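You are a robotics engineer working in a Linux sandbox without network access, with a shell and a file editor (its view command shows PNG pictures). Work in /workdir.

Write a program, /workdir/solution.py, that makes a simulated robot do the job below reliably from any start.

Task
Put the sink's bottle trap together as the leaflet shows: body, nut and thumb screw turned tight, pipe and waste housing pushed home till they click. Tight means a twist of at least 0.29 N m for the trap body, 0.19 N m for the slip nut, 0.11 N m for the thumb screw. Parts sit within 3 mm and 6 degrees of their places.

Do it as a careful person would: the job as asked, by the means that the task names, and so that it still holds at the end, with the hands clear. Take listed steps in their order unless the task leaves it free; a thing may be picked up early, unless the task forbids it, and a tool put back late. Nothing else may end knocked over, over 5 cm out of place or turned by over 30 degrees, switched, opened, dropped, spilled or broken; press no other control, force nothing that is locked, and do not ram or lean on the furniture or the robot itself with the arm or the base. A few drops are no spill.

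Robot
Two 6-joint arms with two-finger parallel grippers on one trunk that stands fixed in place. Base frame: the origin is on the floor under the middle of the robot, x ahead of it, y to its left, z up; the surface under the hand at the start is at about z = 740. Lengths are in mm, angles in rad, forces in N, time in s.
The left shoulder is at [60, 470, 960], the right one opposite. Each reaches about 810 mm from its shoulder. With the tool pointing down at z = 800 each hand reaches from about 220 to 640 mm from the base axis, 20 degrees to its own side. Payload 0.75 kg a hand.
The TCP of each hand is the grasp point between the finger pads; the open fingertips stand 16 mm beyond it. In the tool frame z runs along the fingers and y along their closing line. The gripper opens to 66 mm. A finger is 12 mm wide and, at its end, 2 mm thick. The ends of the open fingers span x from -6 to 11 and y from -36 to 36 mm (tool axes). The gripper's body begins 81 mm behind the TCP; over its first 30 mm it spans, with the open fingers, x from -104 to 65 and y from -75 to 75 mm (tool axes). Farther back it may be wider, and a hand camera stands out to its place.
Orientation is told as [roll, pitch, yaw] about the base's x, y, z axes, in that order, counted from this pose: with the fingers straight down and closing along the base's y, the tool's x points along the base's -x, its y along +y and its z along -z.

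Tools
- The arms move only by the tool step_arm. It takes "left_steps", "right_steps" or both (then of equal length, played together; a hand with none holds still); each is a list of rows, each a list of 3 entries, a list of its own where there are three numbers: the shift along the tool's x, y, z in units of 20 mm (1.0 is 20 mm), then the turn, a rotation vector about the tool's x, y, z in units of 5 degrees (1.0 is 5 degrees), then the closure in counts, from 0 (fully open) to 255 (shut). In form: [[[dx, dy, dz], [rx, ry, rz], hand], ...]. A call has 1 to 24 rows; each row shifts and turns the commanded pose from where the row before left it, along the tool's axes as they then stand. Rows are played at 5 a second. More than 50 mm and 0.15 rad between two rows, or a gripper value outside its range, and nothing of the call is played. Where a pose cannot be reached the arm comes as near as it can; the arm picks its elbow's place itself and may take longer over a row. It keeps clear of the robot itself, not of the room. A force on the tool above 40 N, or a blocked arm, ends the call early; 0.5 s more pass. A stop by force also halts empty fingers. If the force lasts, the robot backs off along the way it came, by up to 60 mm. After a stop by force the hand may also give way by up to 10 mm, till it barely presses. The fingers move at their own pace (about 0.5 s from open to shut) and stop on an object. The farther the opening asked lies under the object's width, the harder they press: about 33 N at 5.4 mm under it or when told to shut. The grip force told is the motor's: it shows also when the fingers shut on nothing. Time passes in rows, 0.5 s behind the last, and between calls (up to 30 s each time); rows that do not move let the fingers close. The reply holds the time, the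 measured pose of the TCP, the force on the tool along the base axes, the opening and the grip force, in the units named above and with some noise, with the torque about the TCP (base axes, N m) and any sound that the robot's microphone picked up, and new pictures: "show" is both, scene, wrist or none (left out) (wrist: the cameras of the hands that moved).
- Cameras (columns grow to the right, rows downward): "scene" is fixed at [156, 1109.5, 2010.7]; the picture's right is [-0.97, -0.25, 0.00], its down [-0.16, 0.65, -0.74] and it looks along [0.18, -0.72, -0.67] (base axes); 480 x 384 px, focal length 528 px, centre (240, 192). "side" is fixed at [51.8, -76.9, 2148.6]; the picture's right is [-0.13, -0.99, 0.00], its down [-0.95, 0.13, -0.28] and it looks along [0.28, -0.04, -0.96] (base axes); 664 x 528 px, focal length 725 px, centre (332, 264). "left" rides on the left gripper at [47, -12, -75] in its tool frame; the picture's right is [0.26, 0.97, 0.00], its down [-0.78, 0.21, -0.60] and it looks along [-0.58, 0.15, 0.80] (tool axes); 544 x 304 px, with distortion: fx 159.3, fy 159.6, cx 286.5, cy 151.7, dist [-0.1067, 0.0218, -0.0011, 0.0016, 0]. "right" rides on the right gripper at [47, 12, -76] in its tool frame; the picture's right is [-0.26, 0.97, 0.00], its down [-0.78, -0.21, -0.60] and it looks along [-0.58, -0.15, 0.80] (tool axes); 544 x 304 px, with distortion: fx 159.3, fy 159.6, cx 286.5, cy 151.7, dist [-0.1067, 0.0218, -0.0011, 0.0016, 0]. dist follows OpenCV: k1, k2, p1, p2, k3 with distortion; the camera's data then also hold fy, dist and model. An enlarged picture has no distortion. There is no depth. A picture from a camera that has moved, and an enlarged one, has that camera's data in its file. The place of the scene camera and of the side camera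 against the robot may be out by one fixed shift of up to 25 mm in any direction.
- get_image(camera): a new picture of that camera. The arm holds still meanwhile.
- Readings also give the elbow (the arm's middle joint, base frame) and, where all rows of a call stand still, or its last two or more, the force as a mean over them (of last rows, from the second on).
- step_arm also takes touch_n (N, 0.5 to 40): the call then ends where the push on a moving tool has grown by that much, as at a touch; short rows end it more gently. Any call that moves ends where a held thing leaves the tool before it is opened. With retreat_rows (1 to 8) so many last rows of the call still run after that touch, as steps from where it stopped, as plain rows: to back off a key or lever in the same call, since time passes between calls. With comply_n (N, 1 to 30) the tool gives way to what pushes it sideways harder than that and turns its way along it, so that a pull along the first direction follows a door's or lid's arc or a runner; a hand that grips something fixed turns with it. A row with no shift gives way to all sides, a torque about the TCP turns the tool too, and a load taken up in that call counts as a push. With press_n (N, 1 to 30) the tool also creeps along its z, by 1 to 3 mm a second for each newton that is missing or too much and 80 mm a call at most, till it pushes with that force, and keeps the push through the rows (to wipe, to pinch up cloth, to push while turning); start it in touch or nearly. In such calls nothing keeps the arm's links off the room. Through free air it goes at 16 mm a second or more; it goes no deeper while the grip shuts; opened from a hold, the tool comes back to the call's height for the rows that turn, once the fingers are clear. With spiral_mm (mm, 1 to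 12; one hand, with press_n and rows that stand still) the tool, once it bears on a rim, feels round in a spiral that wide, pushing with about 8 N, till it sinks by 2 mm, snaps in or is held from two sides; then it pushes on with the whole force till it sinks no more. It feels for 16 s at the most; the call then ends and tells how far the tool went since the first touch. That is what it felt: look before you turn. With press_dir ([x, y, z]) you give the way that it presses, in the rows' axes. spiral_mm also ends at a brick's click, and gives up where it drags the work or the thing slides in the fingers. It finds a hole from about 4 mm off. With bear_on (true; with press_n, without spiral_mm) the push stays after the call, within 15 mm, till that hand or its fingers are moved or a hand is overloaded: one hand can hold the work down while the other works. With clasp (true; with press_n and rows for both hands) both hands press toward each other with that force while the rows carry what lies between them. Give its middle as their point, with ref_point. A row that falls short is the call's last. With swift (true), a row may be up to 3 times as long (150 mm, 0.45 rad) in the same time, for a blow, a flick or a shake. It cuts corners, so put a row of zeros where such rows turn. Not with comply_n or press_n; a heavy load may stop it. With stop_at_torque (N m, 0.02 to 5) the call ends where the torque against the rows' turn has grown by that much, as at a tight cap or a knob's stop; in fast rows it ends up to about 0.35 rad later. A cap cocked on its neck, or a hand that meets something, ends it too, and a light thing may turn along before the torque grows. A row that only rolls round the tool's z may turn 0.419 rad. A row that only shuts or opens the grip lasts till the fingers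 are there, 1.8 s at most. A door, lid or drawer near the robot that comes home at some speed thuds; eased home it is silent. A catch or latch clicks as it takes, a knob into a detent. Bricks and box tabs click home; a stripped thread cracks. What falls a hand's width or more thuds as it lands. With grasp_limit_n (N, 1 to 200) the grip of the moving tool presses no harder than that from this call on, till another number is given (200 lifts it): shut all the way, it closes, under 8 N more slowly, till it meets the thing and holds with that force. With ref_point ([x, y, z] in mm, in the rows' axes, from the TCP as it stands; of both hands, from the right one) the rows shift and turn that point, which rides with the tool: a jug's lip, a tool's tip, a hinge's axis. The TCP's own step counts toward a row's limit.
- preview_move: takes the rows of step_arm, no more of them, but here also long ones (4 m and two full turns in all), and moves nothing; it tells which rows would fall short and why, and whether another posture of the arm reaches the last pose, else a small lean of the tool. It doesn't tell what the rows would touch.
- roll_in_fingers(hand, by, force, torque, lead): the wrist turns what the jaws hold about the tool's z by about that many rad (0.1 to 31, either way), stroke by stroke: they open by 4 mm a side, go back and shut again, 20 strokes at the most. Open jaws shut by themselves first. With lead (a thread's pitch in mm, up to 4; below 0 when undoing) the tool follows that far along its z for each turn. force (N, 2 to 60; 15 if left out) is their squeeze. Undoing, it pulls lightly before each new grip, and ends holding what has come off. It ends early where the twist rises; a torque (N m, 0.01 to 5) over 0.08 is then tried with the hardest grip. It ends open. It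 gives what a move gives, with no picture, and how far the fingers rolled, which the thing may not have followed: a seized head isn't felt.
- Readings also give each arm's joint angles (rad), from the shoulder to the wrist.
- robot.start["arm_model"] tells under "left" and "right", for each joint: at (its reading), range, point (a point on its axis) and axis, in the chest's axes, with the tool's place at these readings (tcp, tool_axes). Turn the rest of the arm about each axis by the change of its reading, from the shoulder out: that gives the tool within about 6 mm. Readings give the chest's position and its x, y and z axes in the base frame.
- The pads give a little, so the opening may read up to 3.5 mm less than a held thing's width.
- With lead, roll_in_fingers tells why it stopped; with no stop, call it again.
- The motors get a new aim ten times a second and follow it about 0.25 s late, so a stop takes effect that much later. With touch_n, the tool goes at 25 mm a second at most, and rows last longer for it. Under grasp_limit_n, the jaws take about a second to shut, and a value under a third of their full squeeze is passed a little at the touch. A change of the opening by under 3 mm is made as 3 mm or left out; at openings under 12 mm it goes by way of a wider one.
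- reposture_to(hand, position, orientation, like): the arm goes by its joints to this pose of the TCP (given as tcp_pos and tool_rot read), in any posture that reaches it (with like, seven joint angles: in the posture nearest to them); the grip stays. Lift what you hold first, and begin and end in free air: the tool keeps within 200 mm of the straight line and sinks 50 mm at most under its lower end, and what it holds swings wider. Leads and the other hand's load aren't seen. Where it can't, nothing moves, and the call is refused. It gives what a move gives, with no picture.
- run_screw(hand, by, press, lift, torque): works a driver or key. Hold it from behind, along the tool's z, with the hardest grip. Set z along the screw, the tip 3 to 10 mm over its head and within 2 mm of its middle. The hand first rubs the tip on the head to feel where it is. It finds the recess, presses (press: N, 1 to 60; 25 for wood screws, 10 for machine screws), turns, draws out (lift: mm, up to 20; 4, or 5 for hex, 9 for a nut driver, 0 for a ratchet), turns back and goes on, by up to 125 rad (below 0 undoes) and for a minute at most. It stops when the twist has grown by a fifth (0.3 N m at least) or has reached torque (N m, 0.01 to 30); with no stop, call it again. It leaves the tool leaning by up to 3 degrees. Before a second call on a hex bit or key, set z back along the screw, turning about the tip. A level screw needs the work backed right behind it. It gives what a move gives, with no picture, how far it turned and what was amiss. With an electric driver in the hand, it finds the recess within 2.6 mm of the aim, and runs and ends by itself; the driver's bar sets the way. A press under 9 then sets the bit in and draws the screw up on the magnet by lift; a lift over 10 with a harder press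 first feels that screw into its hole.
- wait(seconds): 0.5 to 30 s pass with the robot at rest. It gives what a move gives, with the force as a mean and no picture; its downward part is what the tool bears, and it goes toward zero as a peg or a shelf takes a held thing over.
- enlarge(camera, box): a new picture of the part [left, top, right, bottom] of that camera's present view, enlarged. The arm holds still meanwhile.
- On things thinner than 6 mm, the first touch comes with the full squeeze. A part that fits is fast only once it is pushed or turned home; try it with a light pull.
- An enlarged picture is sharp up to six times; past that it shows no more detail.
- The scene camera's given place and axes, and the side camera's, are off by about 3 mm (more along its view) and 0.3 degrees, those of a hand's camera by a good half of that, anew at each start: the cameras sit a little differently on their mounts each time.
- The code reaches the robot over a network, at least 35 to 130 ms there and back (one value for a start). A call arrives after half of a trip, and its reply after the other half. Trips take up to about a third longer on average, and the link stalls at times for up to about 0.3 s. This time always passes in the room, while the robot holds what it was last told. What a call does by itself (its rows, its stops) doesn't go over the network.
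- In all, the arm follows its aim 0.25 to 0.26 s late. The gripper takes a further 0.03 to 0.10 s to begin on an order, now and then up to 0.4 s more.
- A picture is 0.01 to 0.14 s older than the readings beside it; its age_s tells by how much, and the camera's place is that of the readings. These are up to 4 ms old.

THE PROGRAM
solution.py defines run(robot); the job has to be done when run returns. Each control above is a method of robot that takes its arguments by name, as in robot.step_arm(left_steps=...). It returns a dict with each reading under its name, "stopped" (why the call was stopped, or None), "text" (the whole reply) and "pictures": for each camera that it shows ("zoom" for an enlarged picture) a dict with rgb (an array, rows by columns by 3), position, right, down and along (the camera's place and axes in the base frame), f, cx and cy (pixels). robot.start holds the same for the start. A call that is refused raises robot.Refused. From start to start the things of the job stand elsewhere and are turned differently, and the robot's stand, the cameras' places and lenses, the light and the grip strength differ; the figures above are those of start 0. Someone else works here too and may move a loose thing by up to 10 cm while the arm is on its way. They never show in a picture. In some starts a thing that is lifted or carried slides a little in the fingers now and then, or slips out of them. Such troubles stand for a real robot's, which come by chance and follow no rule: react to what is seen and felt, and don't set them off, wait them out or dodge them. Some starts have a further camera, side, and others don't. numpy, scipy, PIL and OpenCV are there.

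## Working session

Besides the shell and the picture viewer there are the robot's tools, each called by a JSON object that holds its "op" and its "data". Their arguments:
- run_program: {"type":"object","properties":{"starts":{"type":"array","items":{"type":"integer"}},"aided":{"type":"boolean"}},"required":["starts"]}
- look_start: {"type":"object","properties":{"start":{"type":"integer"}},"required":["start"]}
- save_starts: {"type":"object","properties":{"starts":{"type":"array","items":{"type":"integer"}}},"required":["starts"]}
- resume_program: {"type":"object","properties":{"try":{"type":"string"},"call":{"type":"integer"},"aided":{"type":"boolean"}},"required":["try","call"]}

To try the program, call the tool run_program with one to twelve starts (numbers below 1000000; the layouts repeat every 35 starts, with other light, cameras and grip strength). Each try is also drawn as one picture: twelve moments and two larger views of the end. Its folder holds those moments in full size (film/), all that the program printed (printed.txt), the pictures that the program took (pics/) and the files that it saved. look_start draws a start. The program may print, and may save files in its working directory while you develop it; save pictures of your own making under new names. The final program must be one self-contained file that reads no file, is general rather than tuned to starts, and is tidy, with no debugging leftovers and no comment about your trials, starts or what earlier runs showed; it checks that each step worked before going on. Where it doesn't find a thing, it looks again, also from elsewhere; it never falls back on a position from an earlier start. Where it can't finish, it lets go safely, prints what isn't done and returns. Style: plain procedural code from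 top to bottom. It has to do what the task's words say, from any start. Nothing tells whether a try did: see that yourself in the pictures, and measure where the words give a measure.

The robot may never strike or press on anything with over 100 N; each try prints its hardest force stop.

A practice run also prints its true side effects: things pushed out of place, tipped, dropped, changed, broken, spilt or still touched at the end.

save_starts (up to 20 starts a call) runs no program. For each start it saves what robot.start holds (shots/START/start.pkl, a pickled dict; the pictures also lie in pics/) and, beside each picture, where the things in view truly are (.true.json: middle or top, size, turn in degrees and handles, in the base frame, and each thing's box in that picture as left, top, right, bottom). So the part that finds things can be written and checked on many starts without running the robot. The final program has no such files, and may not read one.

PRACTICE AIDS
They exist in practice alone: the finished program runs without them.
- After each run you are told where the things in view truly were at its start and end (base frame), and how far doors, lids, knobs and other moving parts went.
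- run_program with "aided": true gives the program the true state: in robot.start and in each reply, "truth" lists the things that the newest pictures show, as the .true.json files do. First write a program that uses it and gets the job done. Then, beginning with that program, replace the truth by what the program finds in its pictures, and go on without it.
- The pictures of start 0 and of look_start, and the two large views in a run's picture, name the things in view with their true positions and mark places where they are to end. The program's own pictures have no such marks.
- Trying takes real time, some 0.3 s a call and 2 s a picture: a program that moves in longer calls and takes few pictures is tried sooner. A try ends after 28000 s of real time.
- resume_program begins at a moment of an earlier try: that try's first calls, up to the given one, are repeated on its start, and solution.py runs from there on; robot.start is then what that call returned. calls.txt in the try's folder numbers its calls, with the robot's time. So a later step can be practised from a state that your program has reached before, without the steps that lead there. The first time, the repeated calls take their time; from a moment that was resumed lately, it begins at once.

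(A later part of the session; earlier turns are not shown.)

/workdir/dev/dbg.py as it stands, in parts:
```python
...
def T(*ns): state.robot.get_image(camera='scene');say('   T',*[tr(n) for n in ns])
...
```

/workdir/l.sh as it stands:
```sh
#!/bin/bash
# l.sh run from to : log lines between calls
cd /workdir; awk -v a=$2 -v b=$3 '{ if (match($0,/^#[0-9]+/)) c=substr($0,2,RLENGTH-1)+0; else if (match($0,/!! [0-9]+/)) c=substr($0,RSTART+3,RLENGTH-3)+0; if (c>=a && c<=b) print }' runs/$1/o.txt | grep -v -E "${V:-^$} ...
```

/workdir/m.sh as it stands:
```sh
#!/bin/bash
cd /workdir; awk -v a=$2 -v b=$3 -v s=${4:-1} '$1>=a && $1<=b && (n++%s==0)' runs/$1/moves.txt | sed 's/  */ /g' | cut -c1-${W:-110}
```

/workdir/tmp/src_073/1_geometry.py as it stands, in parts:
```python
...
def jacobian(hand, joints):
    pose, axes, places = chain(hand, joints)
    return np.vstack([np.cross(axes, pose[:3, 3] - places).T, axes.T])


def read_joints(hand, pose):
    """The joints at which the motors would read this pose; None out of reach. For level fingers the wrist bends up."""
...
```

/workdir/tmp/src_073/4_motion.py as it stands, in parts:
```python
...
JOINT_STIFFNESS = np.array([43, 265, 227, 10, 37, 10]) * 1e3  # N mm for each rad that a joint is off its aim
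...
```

```bash
cd /workdir && W=150 ./l.sh 073_start1 1108 1760 | cut -c1-140
```

```text
#1108 r ok s0.82 h1.00 x2 s0.82 h1.00 x0 pipe at [499.1 -15.4 767.7] tilt 87.6
#1116 r steer 8 ok rad -0.2 tan 0.6 z -0.1 F [0.1, 1.0, 1.9] reach 592
#1117 r ok s0.80 h1.00 x0 s0.80 h1.00 x0 pipe at [499.1 -15.5 767.6] tilt 87.5
#1124 r steer 7 ok rad -0.5 tan -0.4 z -1.2 F [-2.3, -0.4, 2.6] reach 592
#1135 r ok s0.79 h0.85 x1 s0.79 h0.85 x1 pipe at [497.6 -17.8 828.6] tilt 86.9 in hand [-41.1 -0.7 23.8] axis [51.9 0.9 -24.4]
 width 30.4 30.1
#1140 r ok s0.79 h0.85 x0 s0.79 h0.85 x0 pipe at [405.8 -178. 903.4] tilt 0.5 in hand [-41.1 -0.6 23.8] axis [51.9 0.7 -24.4]
#1140 r ok s0.73 h0.52 x0 s0.73 h0.52 x0 bowl at [407.4 -176.8 752.] tilt 0.1
#1152 r steer 11 ok rad -0.2 tan -0.1 z 0.4 F [-0.3, -0.4, 2.6] reach 455
#1163 r ok s0.77 h0.81 x0 s0.78 h0.81 x0 bowl at [407.1 -176.6 752.2] tilt 0.0
#1163 r ok s0.78 h0.72 x0 s0.78 h0.72 x0 pipe at [407. -176.8 826.] tilt 0.2
#1165 r ok s0.78 h0.95 x4 bowl at [406.8 -176.7 751.9] tilt 0.1
#1165 r ok s0.81 h0.69 x0 s0.81 h0.69 x0 pipe at [406.7 -177. 826.] tilt 0.3
#1165 SEAT pipe seat [-0.2 0.2 74.1] tilt 0.3 bowl [406.8 -176.8 751.9]
#1169 r ok s0.77 h0.79 x1 s0.77 h0.79 x0 bowl at [406.8 -176.8 752.] tilt 0.1
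#1179 r steer 10 ok rad 0.0 tan 0.4 z -0.8 F [1.7, 1.7, 2.5] reach 454
 !! 1185 heard: snap
#1186 press True 6:0.4/-0.7 14:0.6/-0.9 18:0.3/-1.0 21:0.1/-1.4 26:0.2/-2.2 4:-0.0/-1.8
#1198 r ok s0.79 h0.80 x0 s0.79 h0.80 x0 bowl at [406.7 -177.1 752.2] tilt 0.0
#1198 r ok s0.79 h0.73 x0 s0.79 h0.73 x0 pipe at [406.7 -177. 825.] tilt 0.2
#1200 r ok s0.79 h0.95 x1 bowl at [406.5 -177.1 752.2] tilt 0.1
#1200 r ok s0.81 h0.68 x0 s0.81 h0.68 x0 pipe at [406.5 -177.1 825.] tilt 0.3
#1200 SEAT pipe seat [-0. 0. 72.8] tilt 0.3 bowl [406.5 -177.1 752.2]
== checkpoint pipe call 1201 t 1592.5
#1201 PICK housing right w 57 wall 0 tilt 0 slant -0.00 cost 0.15
#1205 r ok s0.69 h1.00 x3 s0.69 h1.00 x0 housing at [520.3 -248.6 751.8] tilt 0.2
#1211 r steer 6 ok rad -0.3 tan 0.3 z 0.6 F [0.2, -0.3, 2.8] reach 511
#1212 r ok s0.74 h0.94 x2 s0.74 h0.93 x0 housing at [520.4 -248.5 751.8] tilt 0.2
#1219 r steer 7 ok rad 0.6 tan 0.4 z 0.2 F [1.1, 1.6, 1.8] reach 511
#1229 r ok s0.79 h0.77 x1 s0.79 h0.77 x1 housing at [520.6 -248.6 814.6] tilt 0.6 in hand [-0.7 -0.3 36.4] axis [0.6 0.2 -57.3]
 width 55.2 30.0
#1234 r ok s0.78 h0.89 x0 s0.78 h0.89 x0 housing at [404.7 -176.7 933.8] tilt 0.5 in hand [-0.5 -0.2 36.4] axis [0.3 0. -57.3]
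#1234 r ok s0.75 h0.71 x0 s0.75 h0.71 x0 bowl at [406.7 -176.9 752.2] tilt 0.1
#1254 r steer 20 HIT rad 1.3 tan 0.3 z 0.6 F [4.0, 1.9, 8.2] reach 454
#1255 r ok s0.80 h0.89 x0 s0.80 h0.89 x0 housing at [406.7 -175.5 896.9] tilt 1.3 in hand [-0.4 -0.2 36.4] axis [0.1 -0. -57.3]
#1255 r ok s0.75 h0.70 x2 s0.75 h0.70 x0 bowl at [406.6 -176.7 752.2] tilt 0.1
#1265 r ok s0.76 h0.74 x0 s0.76 h0.74 x0 bowl at [406.5 -176.3 752.2] tilt 0.0
#1265 r ok s0.81 h0.97 x0 s0.81 h0.97 x0 housing at [406.8 -176.3 897.2] tilt 0.3
#1267 r ok s0.80 h0.80 x1 bowl at [406.5 -176.3 752.] tilt 0.1
#1267 r ok s0.77 h1.00 x1 s0.77 h1.00 x0 housing at [406.9 -176.4 897.2] tilt 0.2
#1267 SEAT housing seat [-0.1 -0.4 145.1] tilt 0.2 bowl [406.4 -176.3 752.]
#1272 r ok s0.73 h0.71 x1 s0.73 h0.71 x0 bowl at [406.3 -176.4 752.] tilt 0.1
#1282 r steer 10 ok rad 0.5 tan -0.6 z -0.1 F [1.2, 0.7, 3.7] reach 454
 !! 1285 heard: snap
#1286 press True 7:0.0/-0.4 14:-0.4/-1.6 3:-0.7/-1.5
#1296 r ok s0.75 h0.75 x0 s0.75 h0.75 x0 bowl at [406.3 -176.1 752.4] tilt 0.0
#1296 r ok s0.81 h1.00 x0 s0.81 h1.00 x0 housing at [406.4 -176. 896.2] tilt 0.3
#1298 r ok s0.79 h0.80 x2 bowl at [406.3 -176.1 751.9] tilt 0.1
#1298 r ok s0.78 h1.00 x0 s0.78 h1.00 x0 housing at [406.5 -176. 895.8] tilt 0.2
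#1298 SEAT housing seat [0.2 -0.3 144.] tilt 0.2 bowl [406.2 -176.2 751.9]
== checkpoint housing call 1299 t 1696.7
#1299 PICK gasket right w 6.5 wall 25.25 tilt 1 slant 0.00 cost 0.24
#1303 r ok s0.82 h0.82 x1 s0.82 h0.82 x0 gasket at [290.4 -73.8 751.3] tilt 0.8
#1310 r steer 7 ok rad -0.5 tan 0.7 z -0.8 F [0.2, -0.5, 3.7] reach 482
#1311 r ok s0.82 h0.72 x1 s0.82 h0.72 x0 gasket at [290.4 -73.8 751.3] tilt 0.8
#1321 r steer 10 HIT rad 0.9 tan 0.0 z 1.2 F [0.7, -0.1, 7.0] reach 482
#1329 back_off rad [-0.2 -0.3 -0.5 2.2 2.6 1.1 -5.1] tan 0.2
#1330 r ok s0.78 h0.52 x2 s0.78 h0.52 x2 gasket at [286.2 -78.1 811.2] tilt 1.6 in hand [4.1 -25.5 15.9] axis [-0. 1.5 -57.3]
 width 6.0 33.2
#1335 r ok s0.78 h0.52 x1 s0.78 h0.52 x1 gasket at [406.2 -176.1 959.6] tilt 0.3 in hand [4. -25.6 16.2] axis [0. 1.7 -57.3]
#1335 r ok s0.76 h0.77 x0 s0.76 h0.77 x0 bowl at [406.4 -176.3 751.8] tilt 0.0
#1353 r steer 18 ok rad 0.2 tan -0.4 z -0.5 F [0.6, 2.5, 2.7] reach 454
#1364 r ok s0.77 h0.88 x0 s0.77 h0.88 x0 bowl at [406.2 -176.1 752.2] tilt 0.0
#1364 r ok s0.77 h0.74 x0 s0.77 h0.82 x9 gasket at [405.9 -175.6 932.] tilt 0.7
#1366 r ok s0.80 h0.90 x3 bowl at [406.2 -176.2 751.7] tilt 0.0
#1366 r ok s0.77 h0.83 x1 s0.77 h0.83 x0 gasket at [405.7 -175.8 932.6] tilt 1.2
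#1366 SEAT gasket seat [0.5 0.4 180.8] tilt 1.2 bowl [406.2 -176.2 751.7]
== checkpoint gasket call 1367 t 1768.3
#1367 PICK strainer right w 58 wall 0 tilt 0 slant -0.00 cost 0.26
#1372 r ok s0.84 h1.00 x0 s0.84 h1.00 x0 strainer at [296. -261.4 751.9] tilt 0.3
#1381 r steer 9 ok rad -0.1 tan 0.1 z 0.2 F [0.0, 0.9, 3.1] reach 315
#1382 r ok s0.83 h1.00 x1 s0.83 h1.00 x0 strainer at [296.1 -261.4 751.9] tilt 0.4
#1389 r steer 7 ok rad 0.5 tan 0.6 z -0.2 F [1.8, 1.4, 2.6] reach 315
#1397 back_off rad [0.6 0. -0.5 -1.8 -2.5 -2.9] tan 0.5
#1398 r ok s0.83 h0.94 x0 s0.83 h0.94 x0 strainer at [295.5 -264.3 815.8] tilt 1.3 in hand [-0.1 -0.4 21.7] axis [-0. 0.3 -57.3]
 width 56.6 30.5
#1403 r ok s0.81 h0.94 x0 s0.81 h0.94 x0 strainer at [404.1 -176.2 969.] tilt 1.1 in hand [-0. -0.4 21.5] axis [-0.3 0.2 -57.3]
#1403 r ok s0.75 h0.57 x0 s0.75 h0.57 x0 bowl at [405.8 -176.4 752.1] tilt 0.1
#1415 r steer 11 HIT rad 1.0 tan 1.0 z 6.7 F [2.9, 1.7, 6.9] reach 454
#1416 r ok s0.82 h0.93 x2 s0.82 h0.93 x0 strainer at [404.9 -173.9 935.1] tilt 0.2 in hand [0.2 -0.3 21.4] axis [-1. 0. -57.3]
#1416 r ok s0.72 h0.49 x16 s0.73 h0.49 x1 bowl at [406. -176.1 752.6] tilt 0.2
#1424 r steer 2 HIT rad 0.7 tan 0.0 z 6.4 F [4.0, 5.5, 9.7] reach 455
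#1425 r ok s0.81 h0.93 x3 s0.81 h0.93 x0 strainer at [406.5 -173.9 934.7] tilt 0.4 in hand [0.4 -0.3 21.3] axis [-1.7 -0.1 -57.3]
#1425 r ok s0.77 h0.55 x10 s0.73 h0.49 x1 bowl at [406.4 -176.2 752.2] tilt 0.2
#1438 r steer 9 HIT rad 0.4 tan -0.6 z 4.4 F [4.8, 3.0, 9.1] reach 455
#1439 r ok s0.81 h0.93 x1 s0.81 h0.93 x0 strainer at [407.1 -174.7 932.5] tilt 1.1 in hand [0.5 -0.3 21.2] axis [-2.1 -0.1 -57.3]
#1439 r ok s0.78 h0.56 x7 s0.78 h0.55 x0 bowl at [406.7 -176.3 751.9] tilt 0.2
#1450 r ok new s0.61 h0.63 x3 s0.78 h0.52 x0 bowl at [407.3 -176.5 752.4] tilt 0.0
#1450 r ok s0.82 h1.00 x0 s0.82 h1.00 x0 strainer at [407.3 -176.6 926.7] tilt 1.4
#1452 r ok s0.74 h0.81 x2 bowl at [407.4 -176.4 752.2] tilt 0.1
#1452 r ok s0.84 h0.74 x2 s0.84 h0.72 x0 strainer at [407.7 -176.3 926.2] tilt 0.5
#1452 SEAT strainer seat [0.1 -0.4 174.] tilt 0.5 bowl [407.4 -176.5 752.2]
== checkpoint strainer call 1453 t 1853.2
#1453 PICK screw right w 24 wall 0 tilt 0 slant 0.00 cost 0.37
#1457 r ok new s0.34 h1.00 x2 s0.80 h0.81 x7 screw at [477. -364.2 763.3] tilt 89.6
#1465 r steer 8 ok rad 0.3 tan 0.3 z 0.4 F [1.6, -0.5, 3.0] reach 400
#1466 r ok s0.80 h1.00 x2 s0.80 h1.00 x0 screw at [476.9 -364.3 763.5] tilt 89.6
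#1477 r steer 11 ok rad -0.2 tan -0.5 z 0.2 F [1.2, 0.5, 3.6] reach 400
#1486 r ok s0.84 h0.55 x0 s0.84 h0.55 x0 screw at [474.6 -367.4 825.5] tilt 89.8 in hand [-31.6 -0.8 9.6] axis [57.3 1.1 0.7]
 width 22.1 30.5
#1486 PUT screw at [502. -284. 764.] lean 90.0
#1491 r ok s0.80 h0.56 x0 s0.81 h0.56 x0 screw at [500.6 -282.6 805.9] tilt 89.8 in hand [-31.5 -0.8 9.6] axis [57.3 1.1 0.6]
#1502 r steer 11 ok rad -0.1 tan -0.7 z 0.2 F [-0.3, 0.2, 3.5] reach 480
#1511 back_off rad [1.4 0.3 1.6 2.2 1.6 0. 0.1 -5.2] tan 0.5
#1512 r ok s0.75 h1.00 x0 s0.75 h1.00 x0 screw at [500.3 -283.9 763.7] tilt 89.9
#1512 PICK screw right w 24 wall 0 tilt 35 slant 0.00 cost 0.83
#1517 r ok s0.79 h1.00 x0 s0.78 h1.00 x0 screw at [500.4 -283.7 763.4] tilt 89.8
#1529 r steer 12 ok rad 0.4 tan 0.5 z -0.2 F [1.4, -0.2, 2.1] reach 484
#1530 r ok s0.80 h1.00 x1 s0.80 h1.00 x0 screw at [500.4 -283.7 763.5] tilt 89.8
#1538 r steer 8 ok rad -0.2 tan 0.4 z -0.1 F [-9.1, -0.4, 3.1] reach 484
#1549 r FAIL s0.62 h0.60 x15 s0.62 h0.60 x15 screw at [495.4 -283. 825.8] tilt 90.0 in hand [-25.7 0.3 27.4] axis [46.7 -0. -33.2]
#1550 r ok new s0.61 h0.59 x18 s0.78 h0.60 x3 screw at [496.3 -284.4 825.2] tilt 90.6 in hand [-23.9 0.2 27.] axis [47.1 -0.6 -32.7]
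 width 22.1 30.2
#1554 r ok s0.80 h0.60 x0 s0.80 h0.60 x0 screw at [391.4 -323.6 804.5] tilt 0.2 in hand [-23.8 0.1 26.9] axis [47. -0.4 -32.7]
#1554 r ok s0.83 h0.42 x2 s0.83 h0.42 x2 block at [392.9 -324.8 752.7] tilt 0.0
#1565 r steer 11 ok rad 0.4 tan -0.2 z -0.2 F [-8.8, -2.2, 3.1] reach 363
#1574 back_off rad [-0.2 -0.4 -0.2 0.7 2.3 1. -0.5 -1.1] tan 0.4
#1574 PICK screw right w 24 wall 0 tilt 0 slant 0.00 cost 0.29
#1579 r ok s0.68 h1.00 x3 s0.70 h1.00 x3 screw at [394.3 -324.6 753.7] tilt 4.1
#1586 r steer 7 ok rad 0.0 tan 0.5 z -0.1 F [2.5, 2.4, 2.2] reach 362
#1587 r ok s0.77 h1.00 x15 s0.72 h1.00 x0 screw at [392.7 -324.9 753.4] tilt 1.5
#1594 r steer 7 ok rad 0.9 tan 0.1 z 0.0 F [1.0, 0.5, 3.7] reach 362
#1604 r ok s0.78 h0.51 x0 s0.78 h0.51 x0 screw at [389.8 -327.5 816.4] tilt 0.6 in hand [0.8 -0.4 40.4] axis [-0. 0.5 -57.3]
 width 22.3 30.3
#1609 r ok s0.84 h0.52 x0 s0.84 h0.52 x0 screw at [405.8 -176.8 966.6] tilt 0.5 in hand [0.9 -0.4 40.3] axis [-0. 0.4 -57.3]
#1609 r ok s0.77 h0.96 x0 s0.77 h0.96 x0 bowl at [407.8 -176.5 752.] tilt 0.0
#1614 l ok s0.74 h0.62 x1 s0.73 h0.62 x0 bowl at [407.5 -176.4 751.9] tilt 0.1
#1619 l ok s0.74 h0.63 x1 s0.74 h0.63 x0 bowl at [407.4 -176.2 752.] tilt 0.3
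#1628 STEADY h 149 lift 0 w 37.5
#1629 r ok s0.83 h0.52 x0 s0.83 h0.52 x0 screw at [404.8 -176.5 965.1] tilt 0.3 in hand [0.9 -0.3 40.2] axis [-0. 0.4 -57.3]
#1629 r ok s0.77 h0.92 x0 s0.77 h0.92 x0 bowl at [407.6 -175.9 752.3] tilt 0.1
#1637 r steer 8 HIT rad 1.8 tan 0.0 z 11.7 F [4.3, 3.4, 11.7] reach 455
#1638 r ok s0.83 h0.51 x0 s0.82 h0.52 x0 screw at [407.1 -175.3 927.9] tilt 2.0 in hand [1. -0.3 40.2] axis [-0.1 0.3 -57.3]
#1638 r ok s0.77 h0.89 x4 s0.77 h0.89 x0 bowl at [407.8 -176.2 752.9] tilt 0.1
#1649 r steer 6 HIT rad 0.5 tan -0.8 z 3.3 F [6.4, 3.6, 8.3] reach 456
#1650 r ok s0.79 h0.59 x1 s0.81 h0.60 x0 screw at [407.3 -177.1 920.5] tilt 2.8 in hand [0.9 -0.2 40.2] axis [0.1 0.1 -57.3]
#1650 r ok s0.74 h0.88 x17 s0.77 h0.89 x0 bowl at [407.6 -176.4 752.9] tilt 0.1
#1657 r ok s0.77 h1.00 x1 s0.77 h1.00 x0 screw at [405.9 -178.8 919.7] tilt 1.5
#1671 stroke False drag 0.06 -1.20:0.13 0.47:0.10 2.15:0.16 2.64:0.05 w 22.3
#1674 r ok s0.76 h1.00 x2 s0.76 h1.00 x1 screw at [405.4 -180.1 919.4] tilt 2.0
#1680 r steer 6 ok rad 0.5 tan 1.2 z -0.1 F [4.5, 3.7, 1.1] reach 450
#1686 stroke False drag 0.09 -1.19:0.15 0.48:0.06 2.15:0.16 2.63:0.11 w 22.8
#1689 r ok s0.79 h1.00 x1 s0.78 h1.00 x1 screw at [404.7 -180.1 918.1] tilt 2.6
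#1689 r steer 0 ok rad -1.4 tan 1.5 z -0.9 F [0.7, 0.8, -0.6] reach 449
#1695 stroke False drag 0.08 -1.20:0.16 0.48:0.06 2.15:0.14 2.64:0.15 w 22.3
#1698 r ok s0.77 h1.00 x1 s0.78 h1.00 x1 screw at [404.5 -180.3 917.4] tilt 2.6
#1698 r steer 0 ok rad -1.6 tan 1.2 z -0.2 F [-0.4, 0.8, 0.9] reach 449
#1704 stroke False drag 0.09 -1.20:0.12 0.47:0.09 2.15:0.12 2.64:0.15 w 22.8
#1707 r ok s0.78 h1.00 x0 s0.77 h1.00 x0 screw at [404.6 -180.4 916.9] tilt 2.6
#1707 r steer 0 ok rad -1.8 tan 1.6 z 0.5 F [0.9, 0.6, -0.3] reach 449
#1713 stroke False drag 0.09 -1.20:0.13 0.48:0.10 2.15:0.12 2.64:0.14 w 22.3
#1716 r ok s0.77 h1.00 x1 s0.76 h1.00 x1 screw at [404.4 -180.3 915.9] tilt 2.9
#1720 r steer 4 ok rad 1.2 tan 0.8 z -0.1 F [4.1, 4.2, 2.9] reach 449
#1726 stroke False drag 0.09 -1.20:0.16 0.47:0.09 2.14:0.31 2.63:0.21 w 22.5
#1729 r ok s0.76 h0.99 x0 s0.77 h0.99 x0 screw at [403.2 -181. 915.1] tilt 2.7
#1729 r steer 0 ok rad -1.1 tan 0.5 z 0.1 F [0.8, 1.2, -1.6] reach 447
 !! 1732 stopped in row 3 (right hand): the torque grew by the amount asked
#1733 stroke True drag 0.07 -2.83:-0.20 -2.83:0.33 w 22.3
#1750 r ok s0.75 h0.97 x3 s0.75 h0.97 x1 bowl at [405.3 -172.8 751.8] tilt 0.0
#1750 r ok s0.78 h1.00 x2 s0.78 h1.00 x2 screw at [404.6 -172.8 915.1] tilt 0.8
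#1752 r ok s0.70 h0.97 x2 bowl at [405.1 -172.9 752.1] tilt 0.0
#1752 r ok s0.82 h0.73 x1 s0.82 h0.73 x0 screw at [405.3 -172.3 914.] tilt 0.8
#1752 SEAT screw seat [0.5 -0.2 161.9] tilt 0.8 bowl [405.1 -172.9 752.2]
== checkpoint screw call 1753 t 2312.6
END done 10 t 2315.7 cpu 172
```

```bash
cd /workdir && ./m.sh 073_start1 1036 1090
```

```text
1036 r 1 r450.2 t382.6 z877.1 F -1 -3 5.7 Mz 0.1 w 53.1 30.3 q6 -2.62 lag -7 -9 -14 -8 12 -25 
1037 r 1 r450.2 t382.6 z877.1 F -1 -3 6.1 Mz 0.1 w 53.1 30.6 q6 -2.62 lag -9 -9 -14 -8 12 -24 
1038 r 1 r450.1 t382.7 z877.1 F -2 -3 5.0 Mz 0.08 w 53.1 30.4 q6 -2.62 lag -10 -9 -14 -9 12 -25 
1039 r 1 r450.1 t382.5 z877.1 F 1 -4 6.2 Mz 0.11 w 53.1 30.4 q6 -2.62 lag -12 -9 -14 -10 12 -24 
1040 r 1 r450.3 t382.6 z877.1 F 0 -4 8.3 Mz 0.14 w 53.1 29.6 q6 -2.61 lag -14 -14 -17 -10 18 -24 
1041 r 1 r450.4 t382.6 z877.1 F 0 -5 9.7 Mz 0.17 w 53.1 30.6 q6 -2.61 lag -14 -17 -19 -9 18 -22 
1042 r 24 r449.4 t383.3 z875.3 F -1 -4 11.4 Mz 0.12 w 53.1 30.2 q6 0.73 lag -12 -19 -18 -11 23 -2122 stop_at_t
1043 r 15 r450.0 t383.3 z873.4 F -1 -5 11.5 Mz 0.15 w 53.1 30.0 q6 2.82 lag -12 -15 -17 -12 17 -29 stop_at_tor
1044 r 1 r450.2 t383.4 z873.5 F -1 -4 1.5 Mz 0.07 w 53.1 30.0 q6 2.83 lag -13 3 -3 -14 16 -24 
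1045 r 3 r451.9 t392.2 z873.7 F -1 -1 0.0 Mz 0.1 w 66.0 0.1 q6 2.83 lag 0 3 -3 -7 9 -20 grasp_limit_n=200 
1046 r 15 r450.9 t391.4 z874.1 F -4 -1 0.6 Mz -0.16 w 66.0 0.1 q6 -2.85 lag -2 3 -4 -6 15 -2 
1048 r 1 r451.8 t391.1 z875.2 F -6 -2 -4.8 Mz -0.14 w 66.0 0.1 q6 -2.86 lag -2 14 2 -6 15 -14 
1049 r 1 r452.8 t391.0 z875.8 F 3 -2 -2.2 Mz -0.19 w 66.0 0.0 q6 -2.87 lag -3 18 1 -4 12 -17 
1050 r 1 r452.9 t391.0 z876.0 F 2 -2 -4.5 Mz -0.06 w 66.0 0.1 q6 -2.87 lag -3 23 1 -4 13 -19 
1051 r 1 r452.9 t390.9 z878.0 F -0 -3 -5.5 Mz -0.05 w 66.0 0.2 q6 -2.87 lag -3 24 0 -3 16 -19 
1052 r 1 r454.6 t390.9 z881.7 F 2 -2 -4.6 Mz -0.03 w 66.0 0.1 q6 -2.87 lag -3 21 -1 -4 11 -19 
1053 r 1 r454.7 t390.9 z882.1 F -1 -1 -3.0 Mz -0.1 w 66.0 0.0 q6 -2.87 lag 4 15 1 -3 14 -11 
1054 r 1 r456.0 t390.6 z882.7 F -5 -0 -1.9 Mz -0.14 w 66.0 0.0 q6 -2.88 lag 10 10 -1 -2 17 -10 
1055 r 1 r458.0 t388.4 z883.1 F -2 0 -0.9 Mz -0.08 w 66.0 0.1 q6 -2.89 lag 12 7 -6 0 15 -14 
1056 r 1 r460.5 t385.2 z883.2 F 5 0 2.3 Mz -0.09 w 66.0 0.1 q6 -2.90 lag 14 6 -18 0 15 -13 
1057 r 1 r457.2 t381.6 z877.5 F 7 -1 0.3 Mz -0.05 w 66.0 0.1 q6 -2.90 lag 12 9 -19 0 16 -15 
1058 r 3 r455.8 t382.1 z876.5 F 5 -0 -0.9 Mz -0.03 w 54.1 3.5 q6 -2.91 lag 12 7 -12 3 12 -19 grasp_limit_n=3 
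1059 r 3 r455.7 t382.0 z876.4 F 3 1 1.3 Mz -0.03 w 53.1 30.5 q6 -2.91 lag 12 7 -12 3 12 -19 grasp_limit_n=200 
1060 r 24 r453.8 t379.6 z875.6 F -1 -0 0.8 Mz 0.12 w 53.1 30.6 q6 -1.25 lag 9 3 -12 -2 25 -3897 stop_at_torque
1061 r 24 r453.7 t378.8 z875.3 F -2 0 -0.4 Mz 0.13 w 53.1 30.3 q6 0.41 lag 8 3 -12 -2 24 -2235 stop_at_torque=
1062 r 24 r452.2 t378.1 z875.1 F -0 -1 1.3 Mz 0.25 w 53.1 30.0 q6 2.07 lag 6 2 -10 0 30 -577 stop_at_torque=0.
1063 r 8 r452.6 t379.4 z874.9 F 1 -1 0.2 Mz 0.19 w 53.1 30.1 q6 2.63 lag 7 2 -8 2 24 -21 stop_at_torque=0.1 
1064 r 3 r453.1 t379.6 z874.9 F -2 -0 -0.6 Mz 0.03 w 66.0 0.2 q6 2.63 lag 7 2 -9 2 23 -19 grasp_limit_n=200 
1065 r 14 r454.3 t379.1 z875.0 F -1 0 -1.3 Mz -0.02 w 66.0 0.1 q6 -2.85 lag 7 2 -9 0 18 -2 
1067 r 3 r454.0 t378.9 z875.1 F -2 -0 -0.5 Mz 0.02 w 53.8 4.0 q6 -2.86 lag 8 2 -9 -2 19 -13 grasp_limit_n=3 
1068 r 3 r453.8 t379.1 z875.2 F -1 1 0.2 Mz 0.02 w 53.1 30.1 q6 -2.86 lag 7 2 -10 0 21 -14 grasp_limit_n=200 
1069 r 24 r451.3 t375.8 z874.7 F -2 -2 1.5 Mz 0.19 w 52.9 29.8 q6 -1.20 lag 1 -2 -11 -2 38 -3849 stop_at_torqu
1070 r 24 r452.4 t381.2 z874.5 F -2 0 -0.7 Mz 0.12 w 52.9 30.0 q6 0.47 lag 11 -2 -10 0 31 -2180 stop_at_torque
1071 r 24 r452.6 t382.9 z874.3 F 1 1 -0.1 Mz 0.18 w 52.9 30.3 q6 2.14 lag 13 -2 -10 2 30 -508 stop_at_torque=0
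1072 r 7 r452.4 t382.7 z874.2 F -0 1 -0.2 Mz 0.17 w 52.9 30.0 q6 2.63 lag 13 -2 -9 1 30 -20 stop_at_torque=0.1
1073 r 3 r452.8 t382.4 z874.5 F -4 0 -0.8 Mz 0.05 w 66.0 0.1 q6 2.63 lag 12 -2 -10 2 30 -17 grasp_limit_n=200 
1074 r 14 r453.9 t381.9 z874.6 F 2 1 -0.9 Mz -0.05 w 66.0 0.0 q6 -2.85 lag 12 -2 -11 -1 25 -2 
1076 r 1 r454.3 t380.9 z874.9 F -0 1 -1.8 Mz -0.06 w 66.0 0.0 q6 -2.86 lag 13 -2 -11 1 24 -11 
1077 r 1 r455.4 t380.5 z874.8 F 4 1 0.3 Mz -0.03 w 66.0 0.0 q6 -2.87 lag 13 -3 -16 2 23 -12 
1078 r 1 r455.8 t380.5 z874.8 F 4 -0 0.5 Mz -0.06 w 66.0 0.1 q6 -2.87 lag 13 -3 -20 2 26 -10 
1079 r 1 r456.6 t380.0 z874.4 F 6 0 0.6 Mz -0.02 w 66.0 0.2 q6 -2.87 lag 11 -4 -22 3 24 -13 
1080 r 1 r456.0 t379.7 z873.6 F 5 0 1.3 Mz -0.03 w 66.0 0.1 q6 -2.87 lag 10 -5 -21 3 25 -13 
1081 r 3 r455.6 t379.3 z873.2 F 5 1 1.1 Mz -0.04 w 53.8 4.0 q6 -2.87 lag 10 -5 -20 0 24 -15 grasp_limit_n=3 
1082 r 3 r455.5 t379.2 z873.1 F 4 1 1.7 Mz -0.04 w 52.9 30.2 q6 -2.87 lag 10 -5 -20 0 24 -15 grasp_limit_n=200
1083 r 24 r450.7 t372.9 z871.5 F -3 -1 2.1 Mz 0.22 w 52.9 30.7 q6 -1.21 lag 0 -11 -15 -4 43 -3863 stop_at_torq
1084 r 24 r451.5 t381.7 z870.8 F -2 2 -0.3 Mz 0.18 w 52.9 30.2 q6 0.47 lag 14 -10 -14 2 37 -2182 stop_at_torqu
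1085 r 24 r452.2 t385.2 z870.8 F 2 1 0.3 Mz 0.39 w 52.9 30.4 q6 2.13 lag 18 -9 -15 7 35 -521 stop_at_torque=0.
1086 r 7 r452.2 t384.4 z870.6 F 2 0 1.7 Mz -0.05 w 53.1 30.7 q6 2.39 lag 19 -10 -14 1 33 -261 stop_at_torque=0
1087 r 1 r452.1 t384.5 z870.7 F -3 0 -1.5 Mz 0.35 w 53.1 30.7 q6 2.39 lag 0 0 0 1 1 -29 
1088 r 3 r453.1 t384.8 z870.8 F 3 0 0.6 Mz 0.09 w 66.0 0.1 q6 2.40 lag 0 0 0 1 -4 -19 grasp_limit_n=200 
1089 r 1 r451.9 t384.8 z871.3 F -2 0 -4.0 Mz 0.08 w 66.0 0.1 q6 2.40 lag 0 10 9 2 1 -18 
1090 r 1 r453.2 t384.9 z872.5 F -0 0 -4.6 Mz 0.11 w 66.0 0.0 q6 2.40 lag 0 16 4 1 3 -15 
```

```bash
cd /workdir && for s in 2 5 11 3 17; do echo "--- $s"; c=$(grep -n 'PICK body right' runs/073_start$s/o.txt | grep 'tilt [0-9] ' | head -1 | cut -d: -f1); sed -n "$((c+7)),$((c+17))p" runs/073_start$s/o.txt | sed -e 's/  */ /g; s/\[ /[/g; s/ \]/]/g; s/ sight//; s/ steps//; s/in hand.*//' | cut -c1-110; done
```

```text
--- 2
#450 r ok s0.76 h0.86 x15 s0.76 h0.87 x1 body at [333.3 -103.9 831.] tilt 0.3 
#450 r ok new s0.78 h0.25 x5 s0.81 h0.26 x7 bowl at [329.9 -103.9 751.8] tilt 1.4
#457 r steer 6 HIT rad -0.1 tan 0.1 z 9.2 F [2.3, 3.9, 8.0] reach 455
#458 r ok s0.79 h0.86 x4 s0.79 h0.87 x0 body at [330.7 -105.1 794.5] tilt 0.3 
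#458 r ok s0.75 h0.27 x16 s0.77 h0.26 x9 bowl at [329.7 -103.6 751.5] tilt 1.3
#468 r steer 2 HIT rad 0.8 tan -0.2 z 9.9 F [6.6, 6.0, 9.3] reach 454
#469 r ok s0.78 h0.87 x3 s0.78 h0.87 x0 body at [330.2 -106.3 795.1] tilt 1.3 
#469 r ok new s0.67 h0.29 x10 s0.72 h0.32 x6 bowl at [330.2 -105.7 749.7] tilt 0.9
#480 r steer 1 HIT rad 1.0 tan -0.6 z 12.3 F [3.4, 6.8, 9.2] reach 453
#481 r ok s0.77 h0.87 x10 s0.77 h0.87 x0 body at [330.9 -107.3 795.5] tilt 2.0 
#481 r ok s0.71 h0.27 x9 s0.73 h0.27 x4 bowl at [329.6 -106.1 748.8] tilt 0.9
--- 5
 width 43.7 28.2
#492 r ok new s0.76 h0.81 x63 s0.76 h0.81 x1 body at [318.4 -90.1 826.7] tilt 2.6 
#492 r FAIL s0.80 h0.13 x0 s0.81 h0.13 x0 bowl at [315.4 -88.8 752.] tilt 0.0
#493 r FAIL s0.74 h0.13 x1 s0.75 h0.14 x1 bowl at [315.4 -88.8 752.] tilt 0.0
#494 r FAIL s0.76 h0.12 x0 s0.76 h0.18 x1 bowl at [315.4 -88.8 752.] tilt 0.0
#494 TROUBLE the bowl is not where it was screw_on>bring_over>sight_both>check
 T body [315.0, -83.0, 865.0] yaw 132.0 tilt 2 z [824.0, 906.0] bowl [322.0, -90.0, 773.0] yaw 31.0 tilt 0 z [
== checkpoint t496 call 497 t 708.0
#499 l ok s0.76 h0.90 x1 s0.76 h0.90 x0 bowl at [314.6 -86.9 751.9] tilt 0.3
#499 PICK body right w 46.2 wall 0 tilt 1 slant 0.01 cost 0.32
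 width 43.7 28.5
--- 11
#539 r ok s0.76 h0.88 x0 s0.76 h0.88 x0 body at [328.6 -111.9 824.9] tilt 0.2 
#539 r ok s0.74 h0.38 x11 s0.74 h0.38 x11 bowl at [329.4 -114.8 751.8] tilt 0.4
#546 r steer 7 HIT rad 0.7 tan -0.3 z 9.0 F [-0.4, -1.2, 7.3] reach 446
#547 r ok s0.78 h0.88 x1 s0.78 h0.88 x0 body at [330. -113.2 794.2] tilt 0.3 
#547 r ok new s0.76 h0.20 x7 s0.74 h0.34 x9 bowl at [330.2 -112.9 749.6] tilt 0.1
#555 r steer 1 HIT rad 2.3 tan -0.3 z 11.6 F [-1.0, -2.8, 9.6] reach 449
#556 r ok s0.78 h0.88 x6 s0.78 h0.88 x0 body at [332.9 -110.2 794.3] tilt 0.6 
#556 r FAIL s0.69 h0.13 x3 s0.00 h0.01 x0 bowl at [330.3 -112.9 749.9] tilt 0.1
#557 r ok new s0.72 h0.18 x11 s0.74 h0.26 x10 bowl at [332.7 -110.7 747.9] tilt 1.8
#564 r steer 1 HIT rad 1.2 tan -0.3 z 13.6 F [5.7, 5.9, 8.3] reach 451
#565 r ok s0.78 h0.86 x8 s0.78 h0.86 x0 body at [332.3 -108.2 794.6] tilt 1.9 
--- 3
 width 44.9 29.4
#536 r ok s0.78 h0.89 x0 s0.78 h0.89 x0 body at [321.5 -98.2 825.1] tilt 0.1 
#536 r ok s0.81 h0.26 x3 s0.82 h0.27 x3 bowl at [320.3 -100.6 751.8] tilt 0.2
#545 r steer 9 HIT rad 0.8 tan -0.9 z 9.3 F [0.4, 0.2, 9.3] reach 452
#546 r ok s0.79 h0.89 x2 s0.79 h0.89 x0 body at [322.2 -98.8 794.6] tilt 0.7 
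#546 r ok new s0.79 h0.20 x2 s0.81 h0.21 x1 bowl at [319.8 -99.4 751.3] tilt 0.8
#557 r steer 1 HIT rad 0.2 tan 0.2 z 9.5 F [4.4, 3.4, 8.7] reach 453
#558 r ok s0.80 h0.89 x1 s0.80 h0.89 x0 body at [321.9 -97.9 794.2] tilt 0.8 
#558 r ok s0.80 h0.22 x1 s0.00 h0.01 x0 bowl at [319.7 -99.1 751.] tilt 1.0
#562 r steer 2 HIT rad 2.0 tan -0.3 z 9.9 F [4.0, 1.9, 10.8] reach 454
#563 r ok s0.79 h0.89 x11 s0.79 h0.89 x0 body at [323. -96.3 794.3] tilt 1.5 
--- 17
#527 r ok s0.78 h0.89 x1 s0.78 h0.89 x0 body at [331.9 -120.4 817.1] tilt 0.2 
#527 r ok s0.77 h0.25 x2 s0.77 h0.25 x2 bowl at [330. -121.2 751.4] tilt 0.1
#535 r steer 8 HIT rad 1.1 tan -0.3 z 10.3 F [-2.1, 0.2, 11.7] reach 441
#536 r ok s0.78 h0.89 x12 s0.78 h0.89 x0 body at [332.9 -120.8 794.9] tilt 0.7 
#536 r FAIL s0.67 h0.09 x1 s0.00 h0.00 x0 bowl at [330. -121.2 751.4] tilt 0.1
#537 r FAIL s0.72 h0.07 x2 s0.61 h0.04 x0 bowl at [330. -121.2 751.4] tilt 0.1
#538 r ok new s0.69 h0.07 x1 s0.77 h0.21 x0 bowl at [331.4 -120.8 752.] tilt 0.1
#549 r steer 10 HIT rad 6.6 tan -0.3 z 9.3 F [4.1, 3.0, 10.3] reach 442
#550 r ok s0.78 h0.89 x24 s0.78 h0.89 x0 body at [337.2 -116.4 794.2] tilt 1.6 
#550 r FAIL s0.70 h0.11 x3 s0.64 h0.09 x0 bowl at [331.4 -120.8 752.] tilt 0.1
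#551 r FAIL s0.56 h0.11 x3 s0.51 h0.08 x1 bowl at [331.4 -120.8 752.] tilt 0.1
```

```bash
cd /workdir && cat > tmp/off.py <<'E'
import glob,pickle,sys
for f in sorted(glob.glob('/workdir/src/[1-4]*.py')): exec(compile(open(f).read(),f,'exec'))
np.set_printoptions(linewidth=200, suppress=True, precision=0)
L=[l for l in pickle.load(open(sys.argv[1]+'/log.pkl','rb')) if l['hand']=='right']
R=[]
for l in L:
    c=read_joints('right',l['aim'])
    if c is None or l['n']==24: continue
    tl=jacobian('right',l['q']).T@np.r_[l['F'],np.array(l['M'])*1e3]/JOINT_STIFFNESS
    R.append(np.r_[l['call'],bool(l['stopped']),(l['q']-c-tl)*1e3])
R=np.array(R)
for i in range(0,len(R),40):
    B=R[i:i+40];print(int(B[0,0]),'stops',B[B[:,1]>0,0].astype(int),np.median(B[:,2:],0),(1.48*np.median(abs(B[:,2:]-np.median(B[:,2:],0)),0)))
E
python tmp/off.py runs/073_start1
```

```text
2 stops [] [-5. -0. -5.  4. 16. -4.] [ 9.  4.  7. 15. 14.  6.]
112 stops [] [ -4.   8.  -6. -13.  21.   1.] [ 5. 10.  2. 15. 17.  4.]
155 stops [] [-2.  4. -8. -8. 17. -1.] [ 6.  8.  5. 12. 13.  5.]
199 stops [] [ -4.   4. -12.   7.  13.  -4.] [ 7.  5.  3. 12. 13.  5.]
242 stops [] [ -6.   1.  -7. -10.  14.  -2.] [ 7.  6.  3. 12.  7.  3.]
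426 stops [] [ -5.   1. -12.  -3.  14.  -4.] [ 7.  3.  3. 12.  7.  4.]
469 stops [] [ -5.   2. -11.  -2.  15.  -8.] [ 7. 11.  3. 14. 11.  4.]
512 stops [] [ -3.   1. -11.   0.  15.  -4.] [ 6.  8.  4. 14. 10.  5.]
622 stops [] [ -2.   6. -12.  -6.  22.  -1.] [ 6.  9.  5. 14. 15.  3.]
668 stops [] [-3.  8. -6. -8. 10. -3.] [ 6.  8.  6. 18. 17.  4.]
738 stops [] [  2.  -2.  -2.  -5.   9. -15.] [ 6.  7.  5. 13. 10.  9.]
846 stops [] [ 10.  -3.  16.  -4.  12. -14.] [ 6. 10.  9. 15. 11.  6.]
889 stops [] [11. -8. 11. -3. 11. -9.] [ 4.  9.  7. 10. 10.  5.]
994 stops [] [ 19.   1.  -8.  21.  17. -17.] [ 7.  4.  5. 30. 13.  5.]
1058 stops [1086] [  3.   1. -12.  -9.  20. -10.] [ 7.  5.  4. 17. 18.  8.]
1118 stops [] [-2.  4.  1. -2.  4. -4.] [ 7. 14.  9. 49. 25.  7.]
1161 stops [] [  2.   5.  -1.   0.   7. -10.] [ 5.  7.  6. 15. 13.  4.]
1207 stops [] [ 1.  7. -8. -3. 17. -9.] [ 7.  7. 12. 11. 12.  5.]
1250 stops [] [  2.   8.  -0.   3.  13. -11.] [ 7.  8.  5. 14. 19.  4.]
1294 stops [] [ -1.   2.   2. -10.  14.  -8.] [ 6.  9.  4. 16. 21.  3.]
1340 stops [] [ -0.  -2.  -0.  -5.   9. -11.] [ 5.  8.  4. 17.  9.  4.]
1384 stops [] [  0.   0.  -1.  -6.  11. -11.] [ 5.  6.  3. 16. 10.  5.]
1428 stops [] [ 1.  6. -3.  9. 14. -8.] [ 5.  6.  8. 25. 11.  6.]
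1473 stops [] [  4.   5. -11.  13.  15. -14.] [ 5.  8.  7.  9. 15.  3.]
1516 stops [] [  3.  11. -21.  -4.  13.  -5.] [15. 10.  4. 35. 60.  5.]
1562 stops [] [  2.  -0.  -8.   3.  15. -14.] [ 6.  2.  5. 14. 10.  6.]
1606 stops [] [ 5.  6.  6. -1. 29. -5.] [ 6.  7.  4. 16. 29.  5.]
1673 stops [] [ 4. -5.  1.  8. 15. -4.] [ 5.  4.  5. 20. 12.  5.]
1735 stops [] [-1.  5.  7.  3.  6. -9.] [ 3.  4.  5. 16. 19.  2.]
```

```bash
cd /workdir && for s in 3 17; do echo "--- $s"; grep -A7 -E 'STEADY h (72|66|60|54|149)' runs/073_start$s/o.txt | sed -e 's/  */ /g; s/\[ /[/g; s/ \]/]/g; s/ sight//; s/ steps//; s/in hand.*//; s/ s0.* x[0-9]*//' | cut -c1-90; grep SEAT runs/073_start$s/o.txt | sed -e 's/  */ /g; s/bowl.*//' | tr '\n' ';'; echo; done
```

```text
--- 3
#1164 STEADY h 72 lift 0 w 54.1
#1165 r ok nut at [337.6 -88.1 898.9] tilt 0.1 
#1165 r ok bowl at [335.8 -89.8 751.8] tilt 0.4
#1172 r steer 7 HIT rad 1.1 tan -0.6 z 12.1 F [2.6, 4.2, 12.2] reach 470
#1173 r ok nut at [338.6 -87.3 863.1] tilt 0.6 
#1173 r ok bowl at [336. -89.9 751.4] tilt 0.3
#1182 r steer 2 HIT rad 0.3 tan 0.0 z 12.4 F [3.5, 3.1, 9.8] reach 470
#1183 r ok nut at [338.6 -88.7 863.1] tilt 1.9 
--
#1275 STEADY h 72 lift 0 w 53.8
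#1276 r ok nut at [336.4 -92.8 885.3] tilt 0.1 
#1276 r ok bowl at [336.4 -91.8 751.9] tilt 0.5
#1281 r steer 5 HIT rad 1.6 tan -0.2 z 14.4 F [1.2, 2.0, 10.1] reach 469
#1282 r ok nut at [337.7 -88.6 865.5] tilt 0.5 
#1282 r ok bowl at [336.6 -91.8 751.9] tilt 0.4
#1288 r steer 2 HIT rad 0.3 tan -0.2 z 12.0 F [2.2, 4.3, 9.1] reach 469
#1289 r ok nut at [337.8 -88.9 863.5] tilt 1.0 
--
#2258 STEADY h 149 lift 0 w 37.3
#2259 r ok screw at [342.9 -80.3 965.3] tilt 0.3 
#2259 r ok bowl at [341.3 -81.3 750.7] tilt 0.6
#2266 r steer 7 HIT rad 1.2 tan -0.2 z 13.1 F [2.8, 3.5, 11.8] reach 481
#2267 r ok screw at [344.9 -78.4 927.9] tilt 0.9 
#2267 r ok bowl at [341.5 -81.3 751.6] tilt 0.7
#2274 r steer 2 HIT rad -0.0 tan -0.2 z 12.1 F [4.6, 6.0, 10.0] reach 482
#2275 r ok screw at [345.5 -79.4 928.] tilt 2.1 
#329 SEAT seal seat [ 0.5 -0.6 38.8] tilt 6.0 ;#367 SEAT seal seat [-0.3 -0.7 29.6] tilt 0.9 ;#727 SEAT body seat [-0.3 0.1 33. ] tilt 0.3 ;#978 SEAT washer seat [ -1.3 -0.1 110.2] tilt 4.0 ;#1007 SEAT washer seat [ 2.4 1.8 110.5] tilt 5.3 ;#1037 SEAT washer seat [ -0.4 0.2 108.6] tilt 0.1 ;#1358 SEAT nut seat [ 0. 0.2 98.6] tilt 1.5 ;#1509 SEAT pipe seat [ 0.3 0.3 74. ] tilt 0.2 ;#1542 SEAT pipe seat [ 0. 0.1 73.1] tilt 0.2 ;#1611 SEAT housing seat [ 0. 0.7 145.3] tilt 0.2 ;#1647 SEAT housing seat [ 0.2 0.5 144.1] tilt 0.2 ;#1759 SEAT gasket seat [ -1.2 0.4 181.2] tilt 2.4 ;#1797 SEAT gasket seat [ -0.1 0.3 180.6] tilt 1.8 ;#1885 SEAT strainer seat [ 0.3 0.8 174.3] tilt 0.2 ;#2377 SEAT screw seat [ 0.6 0.2 163.1] tilt 0.5 ;
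--- 17
#1806 STEADY h 72 lift 0 w 53.7
#1807 r ok nut at [356.9 -88.6 901.1] tilt 0.4 
#1807 r ok bowl at [356.5 -87.5 752.3] tilt 1.0
#1814 r steer 7 HIT rad 1.0 tan -0.3 z 12.8 F [-0.8, 1.4, 8.5] reach 485
#1815 r ok nut at [361.5 -86.4 864.3] tilt 0.6 
#1815 r ok bowl at [356.2 -87.6 752.3] tilt 1.3
#1821 r steer 2 HIT rad -0.2 tan -0.3 z 9.8 F [2.6, 3.1, 11.1] reach 486
#1822 r ok nut at [361. -87.2 861.2] tilt 1.0 
--
#2609 STEADY h 149 lift 0 w 38.1
#2610 r ok screw at [356.6 -87.4 959.1] tilt 0.2 
#2610 r ok bowl at [357.5 -85.8 753.2] tilt 0.1
#2619 r steer 9 HIT rad 1.7 tan -0.2 z 12.7 F [2.9, 4.0, 11.5] reach 486
#2620 r ok new screw at [362.2 -83.6 930.3] tilt 3.0 
#2620 r ok bowl at [357.7 -85.6 753.5] tilt 0.2
#2632 r steer 6 HIT rad 0.4 tan 0.3 z 4.6 F [3.7, 6.1, 8.6] reach 485
#2639 r ok screw at [358.1 -87.7 919.6] tilt 1.8
#297 SEAT seal seat [-0.4 -1.5 40.5] tilt 2.4 ;#338 SEAT seal seat [-0.5 -0.7 29.3] tilt 0.2 ;#1084 SEAT body seat [ 0.2 -1.3 33.7] tilt 0.1 ;#1212 SEAT washer seat [ -0.2 -0.8 109.8] tilt 3.8 ;#1242 SEAT washer seat [ 6.4 -0.3 110.8] tilt 11.6 ;#1274 SEAT washer seat [ 6.7 -0.9 110.9] tilt 13.0 ;#1311 SEAT washer seat [ 11. -1.4 111.1] tilt 0.3 ;#1342 SEAT washer seat [ 6.8 -1. 110.9] tilt 9.4 ;#1378 SEAT washer seat [ 11.6 -1.3 110.9] tilt 0.4 ;#1410 SEAT washer seat [ 6.1 -2.1 111. ] tilt 8.5 ;#1439 SEAT washer seat [ 11.2 -3.5 111. ] tilt 0.4 ;#1475 SEAT washer seat [ 5.4 -2.2 110.6] tilt 11.4 ;#1504 SEAT washer seat [ 9.3 -4. 111.7] tilt 14.8 ;#1658 SEAT washer seat [ 0.9 -0.8 109.8] tilt 3.8 ;#1687 SEAT washer seat [ -0.1 0.8 108.4] tilt 0.4 ;#1890 SEAT nut seat [ 0.1 -0.1 98.6] tilt 0.3 ;#1955 SEAT pipe seat [-0.1 0.3 73.8] tilt 0.3 ;#2004 SEAT pipe seat [ 0.3 0.4 73.9] tilt 0.3 ;#2034 SEAT pipe seat [-0.1 -0.2 73.9] tilt 0.4 ;#2070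 SEAT pipe seat [ 0. 0.2 72.7] tilt 0.2 ;#2129 SEAT housing seat [ 0.4 0. 145.1] tilt 0.4 ;#2163 SEAT housing seat [ 0.1 0. 143.8] tilt 0.3 ;#2381 SEAT gasket seat [ 0.1 -1.4 181.1] tilt 2.0 ;#2412 SEAT gasket seat [ 0.1 -1.2 181. ] tilt 2.0 ;#2468 SEAT strainer seat [ 0.6 -0.1 175.1] tilt 2.8 ;#2503 SEAT strainer seat [ 0.3 0.3 175.2] tilt 2.2 ;#2715 SEAT screw seat [ -0.1 0.5 162.9] tilt 1.0 ;
```

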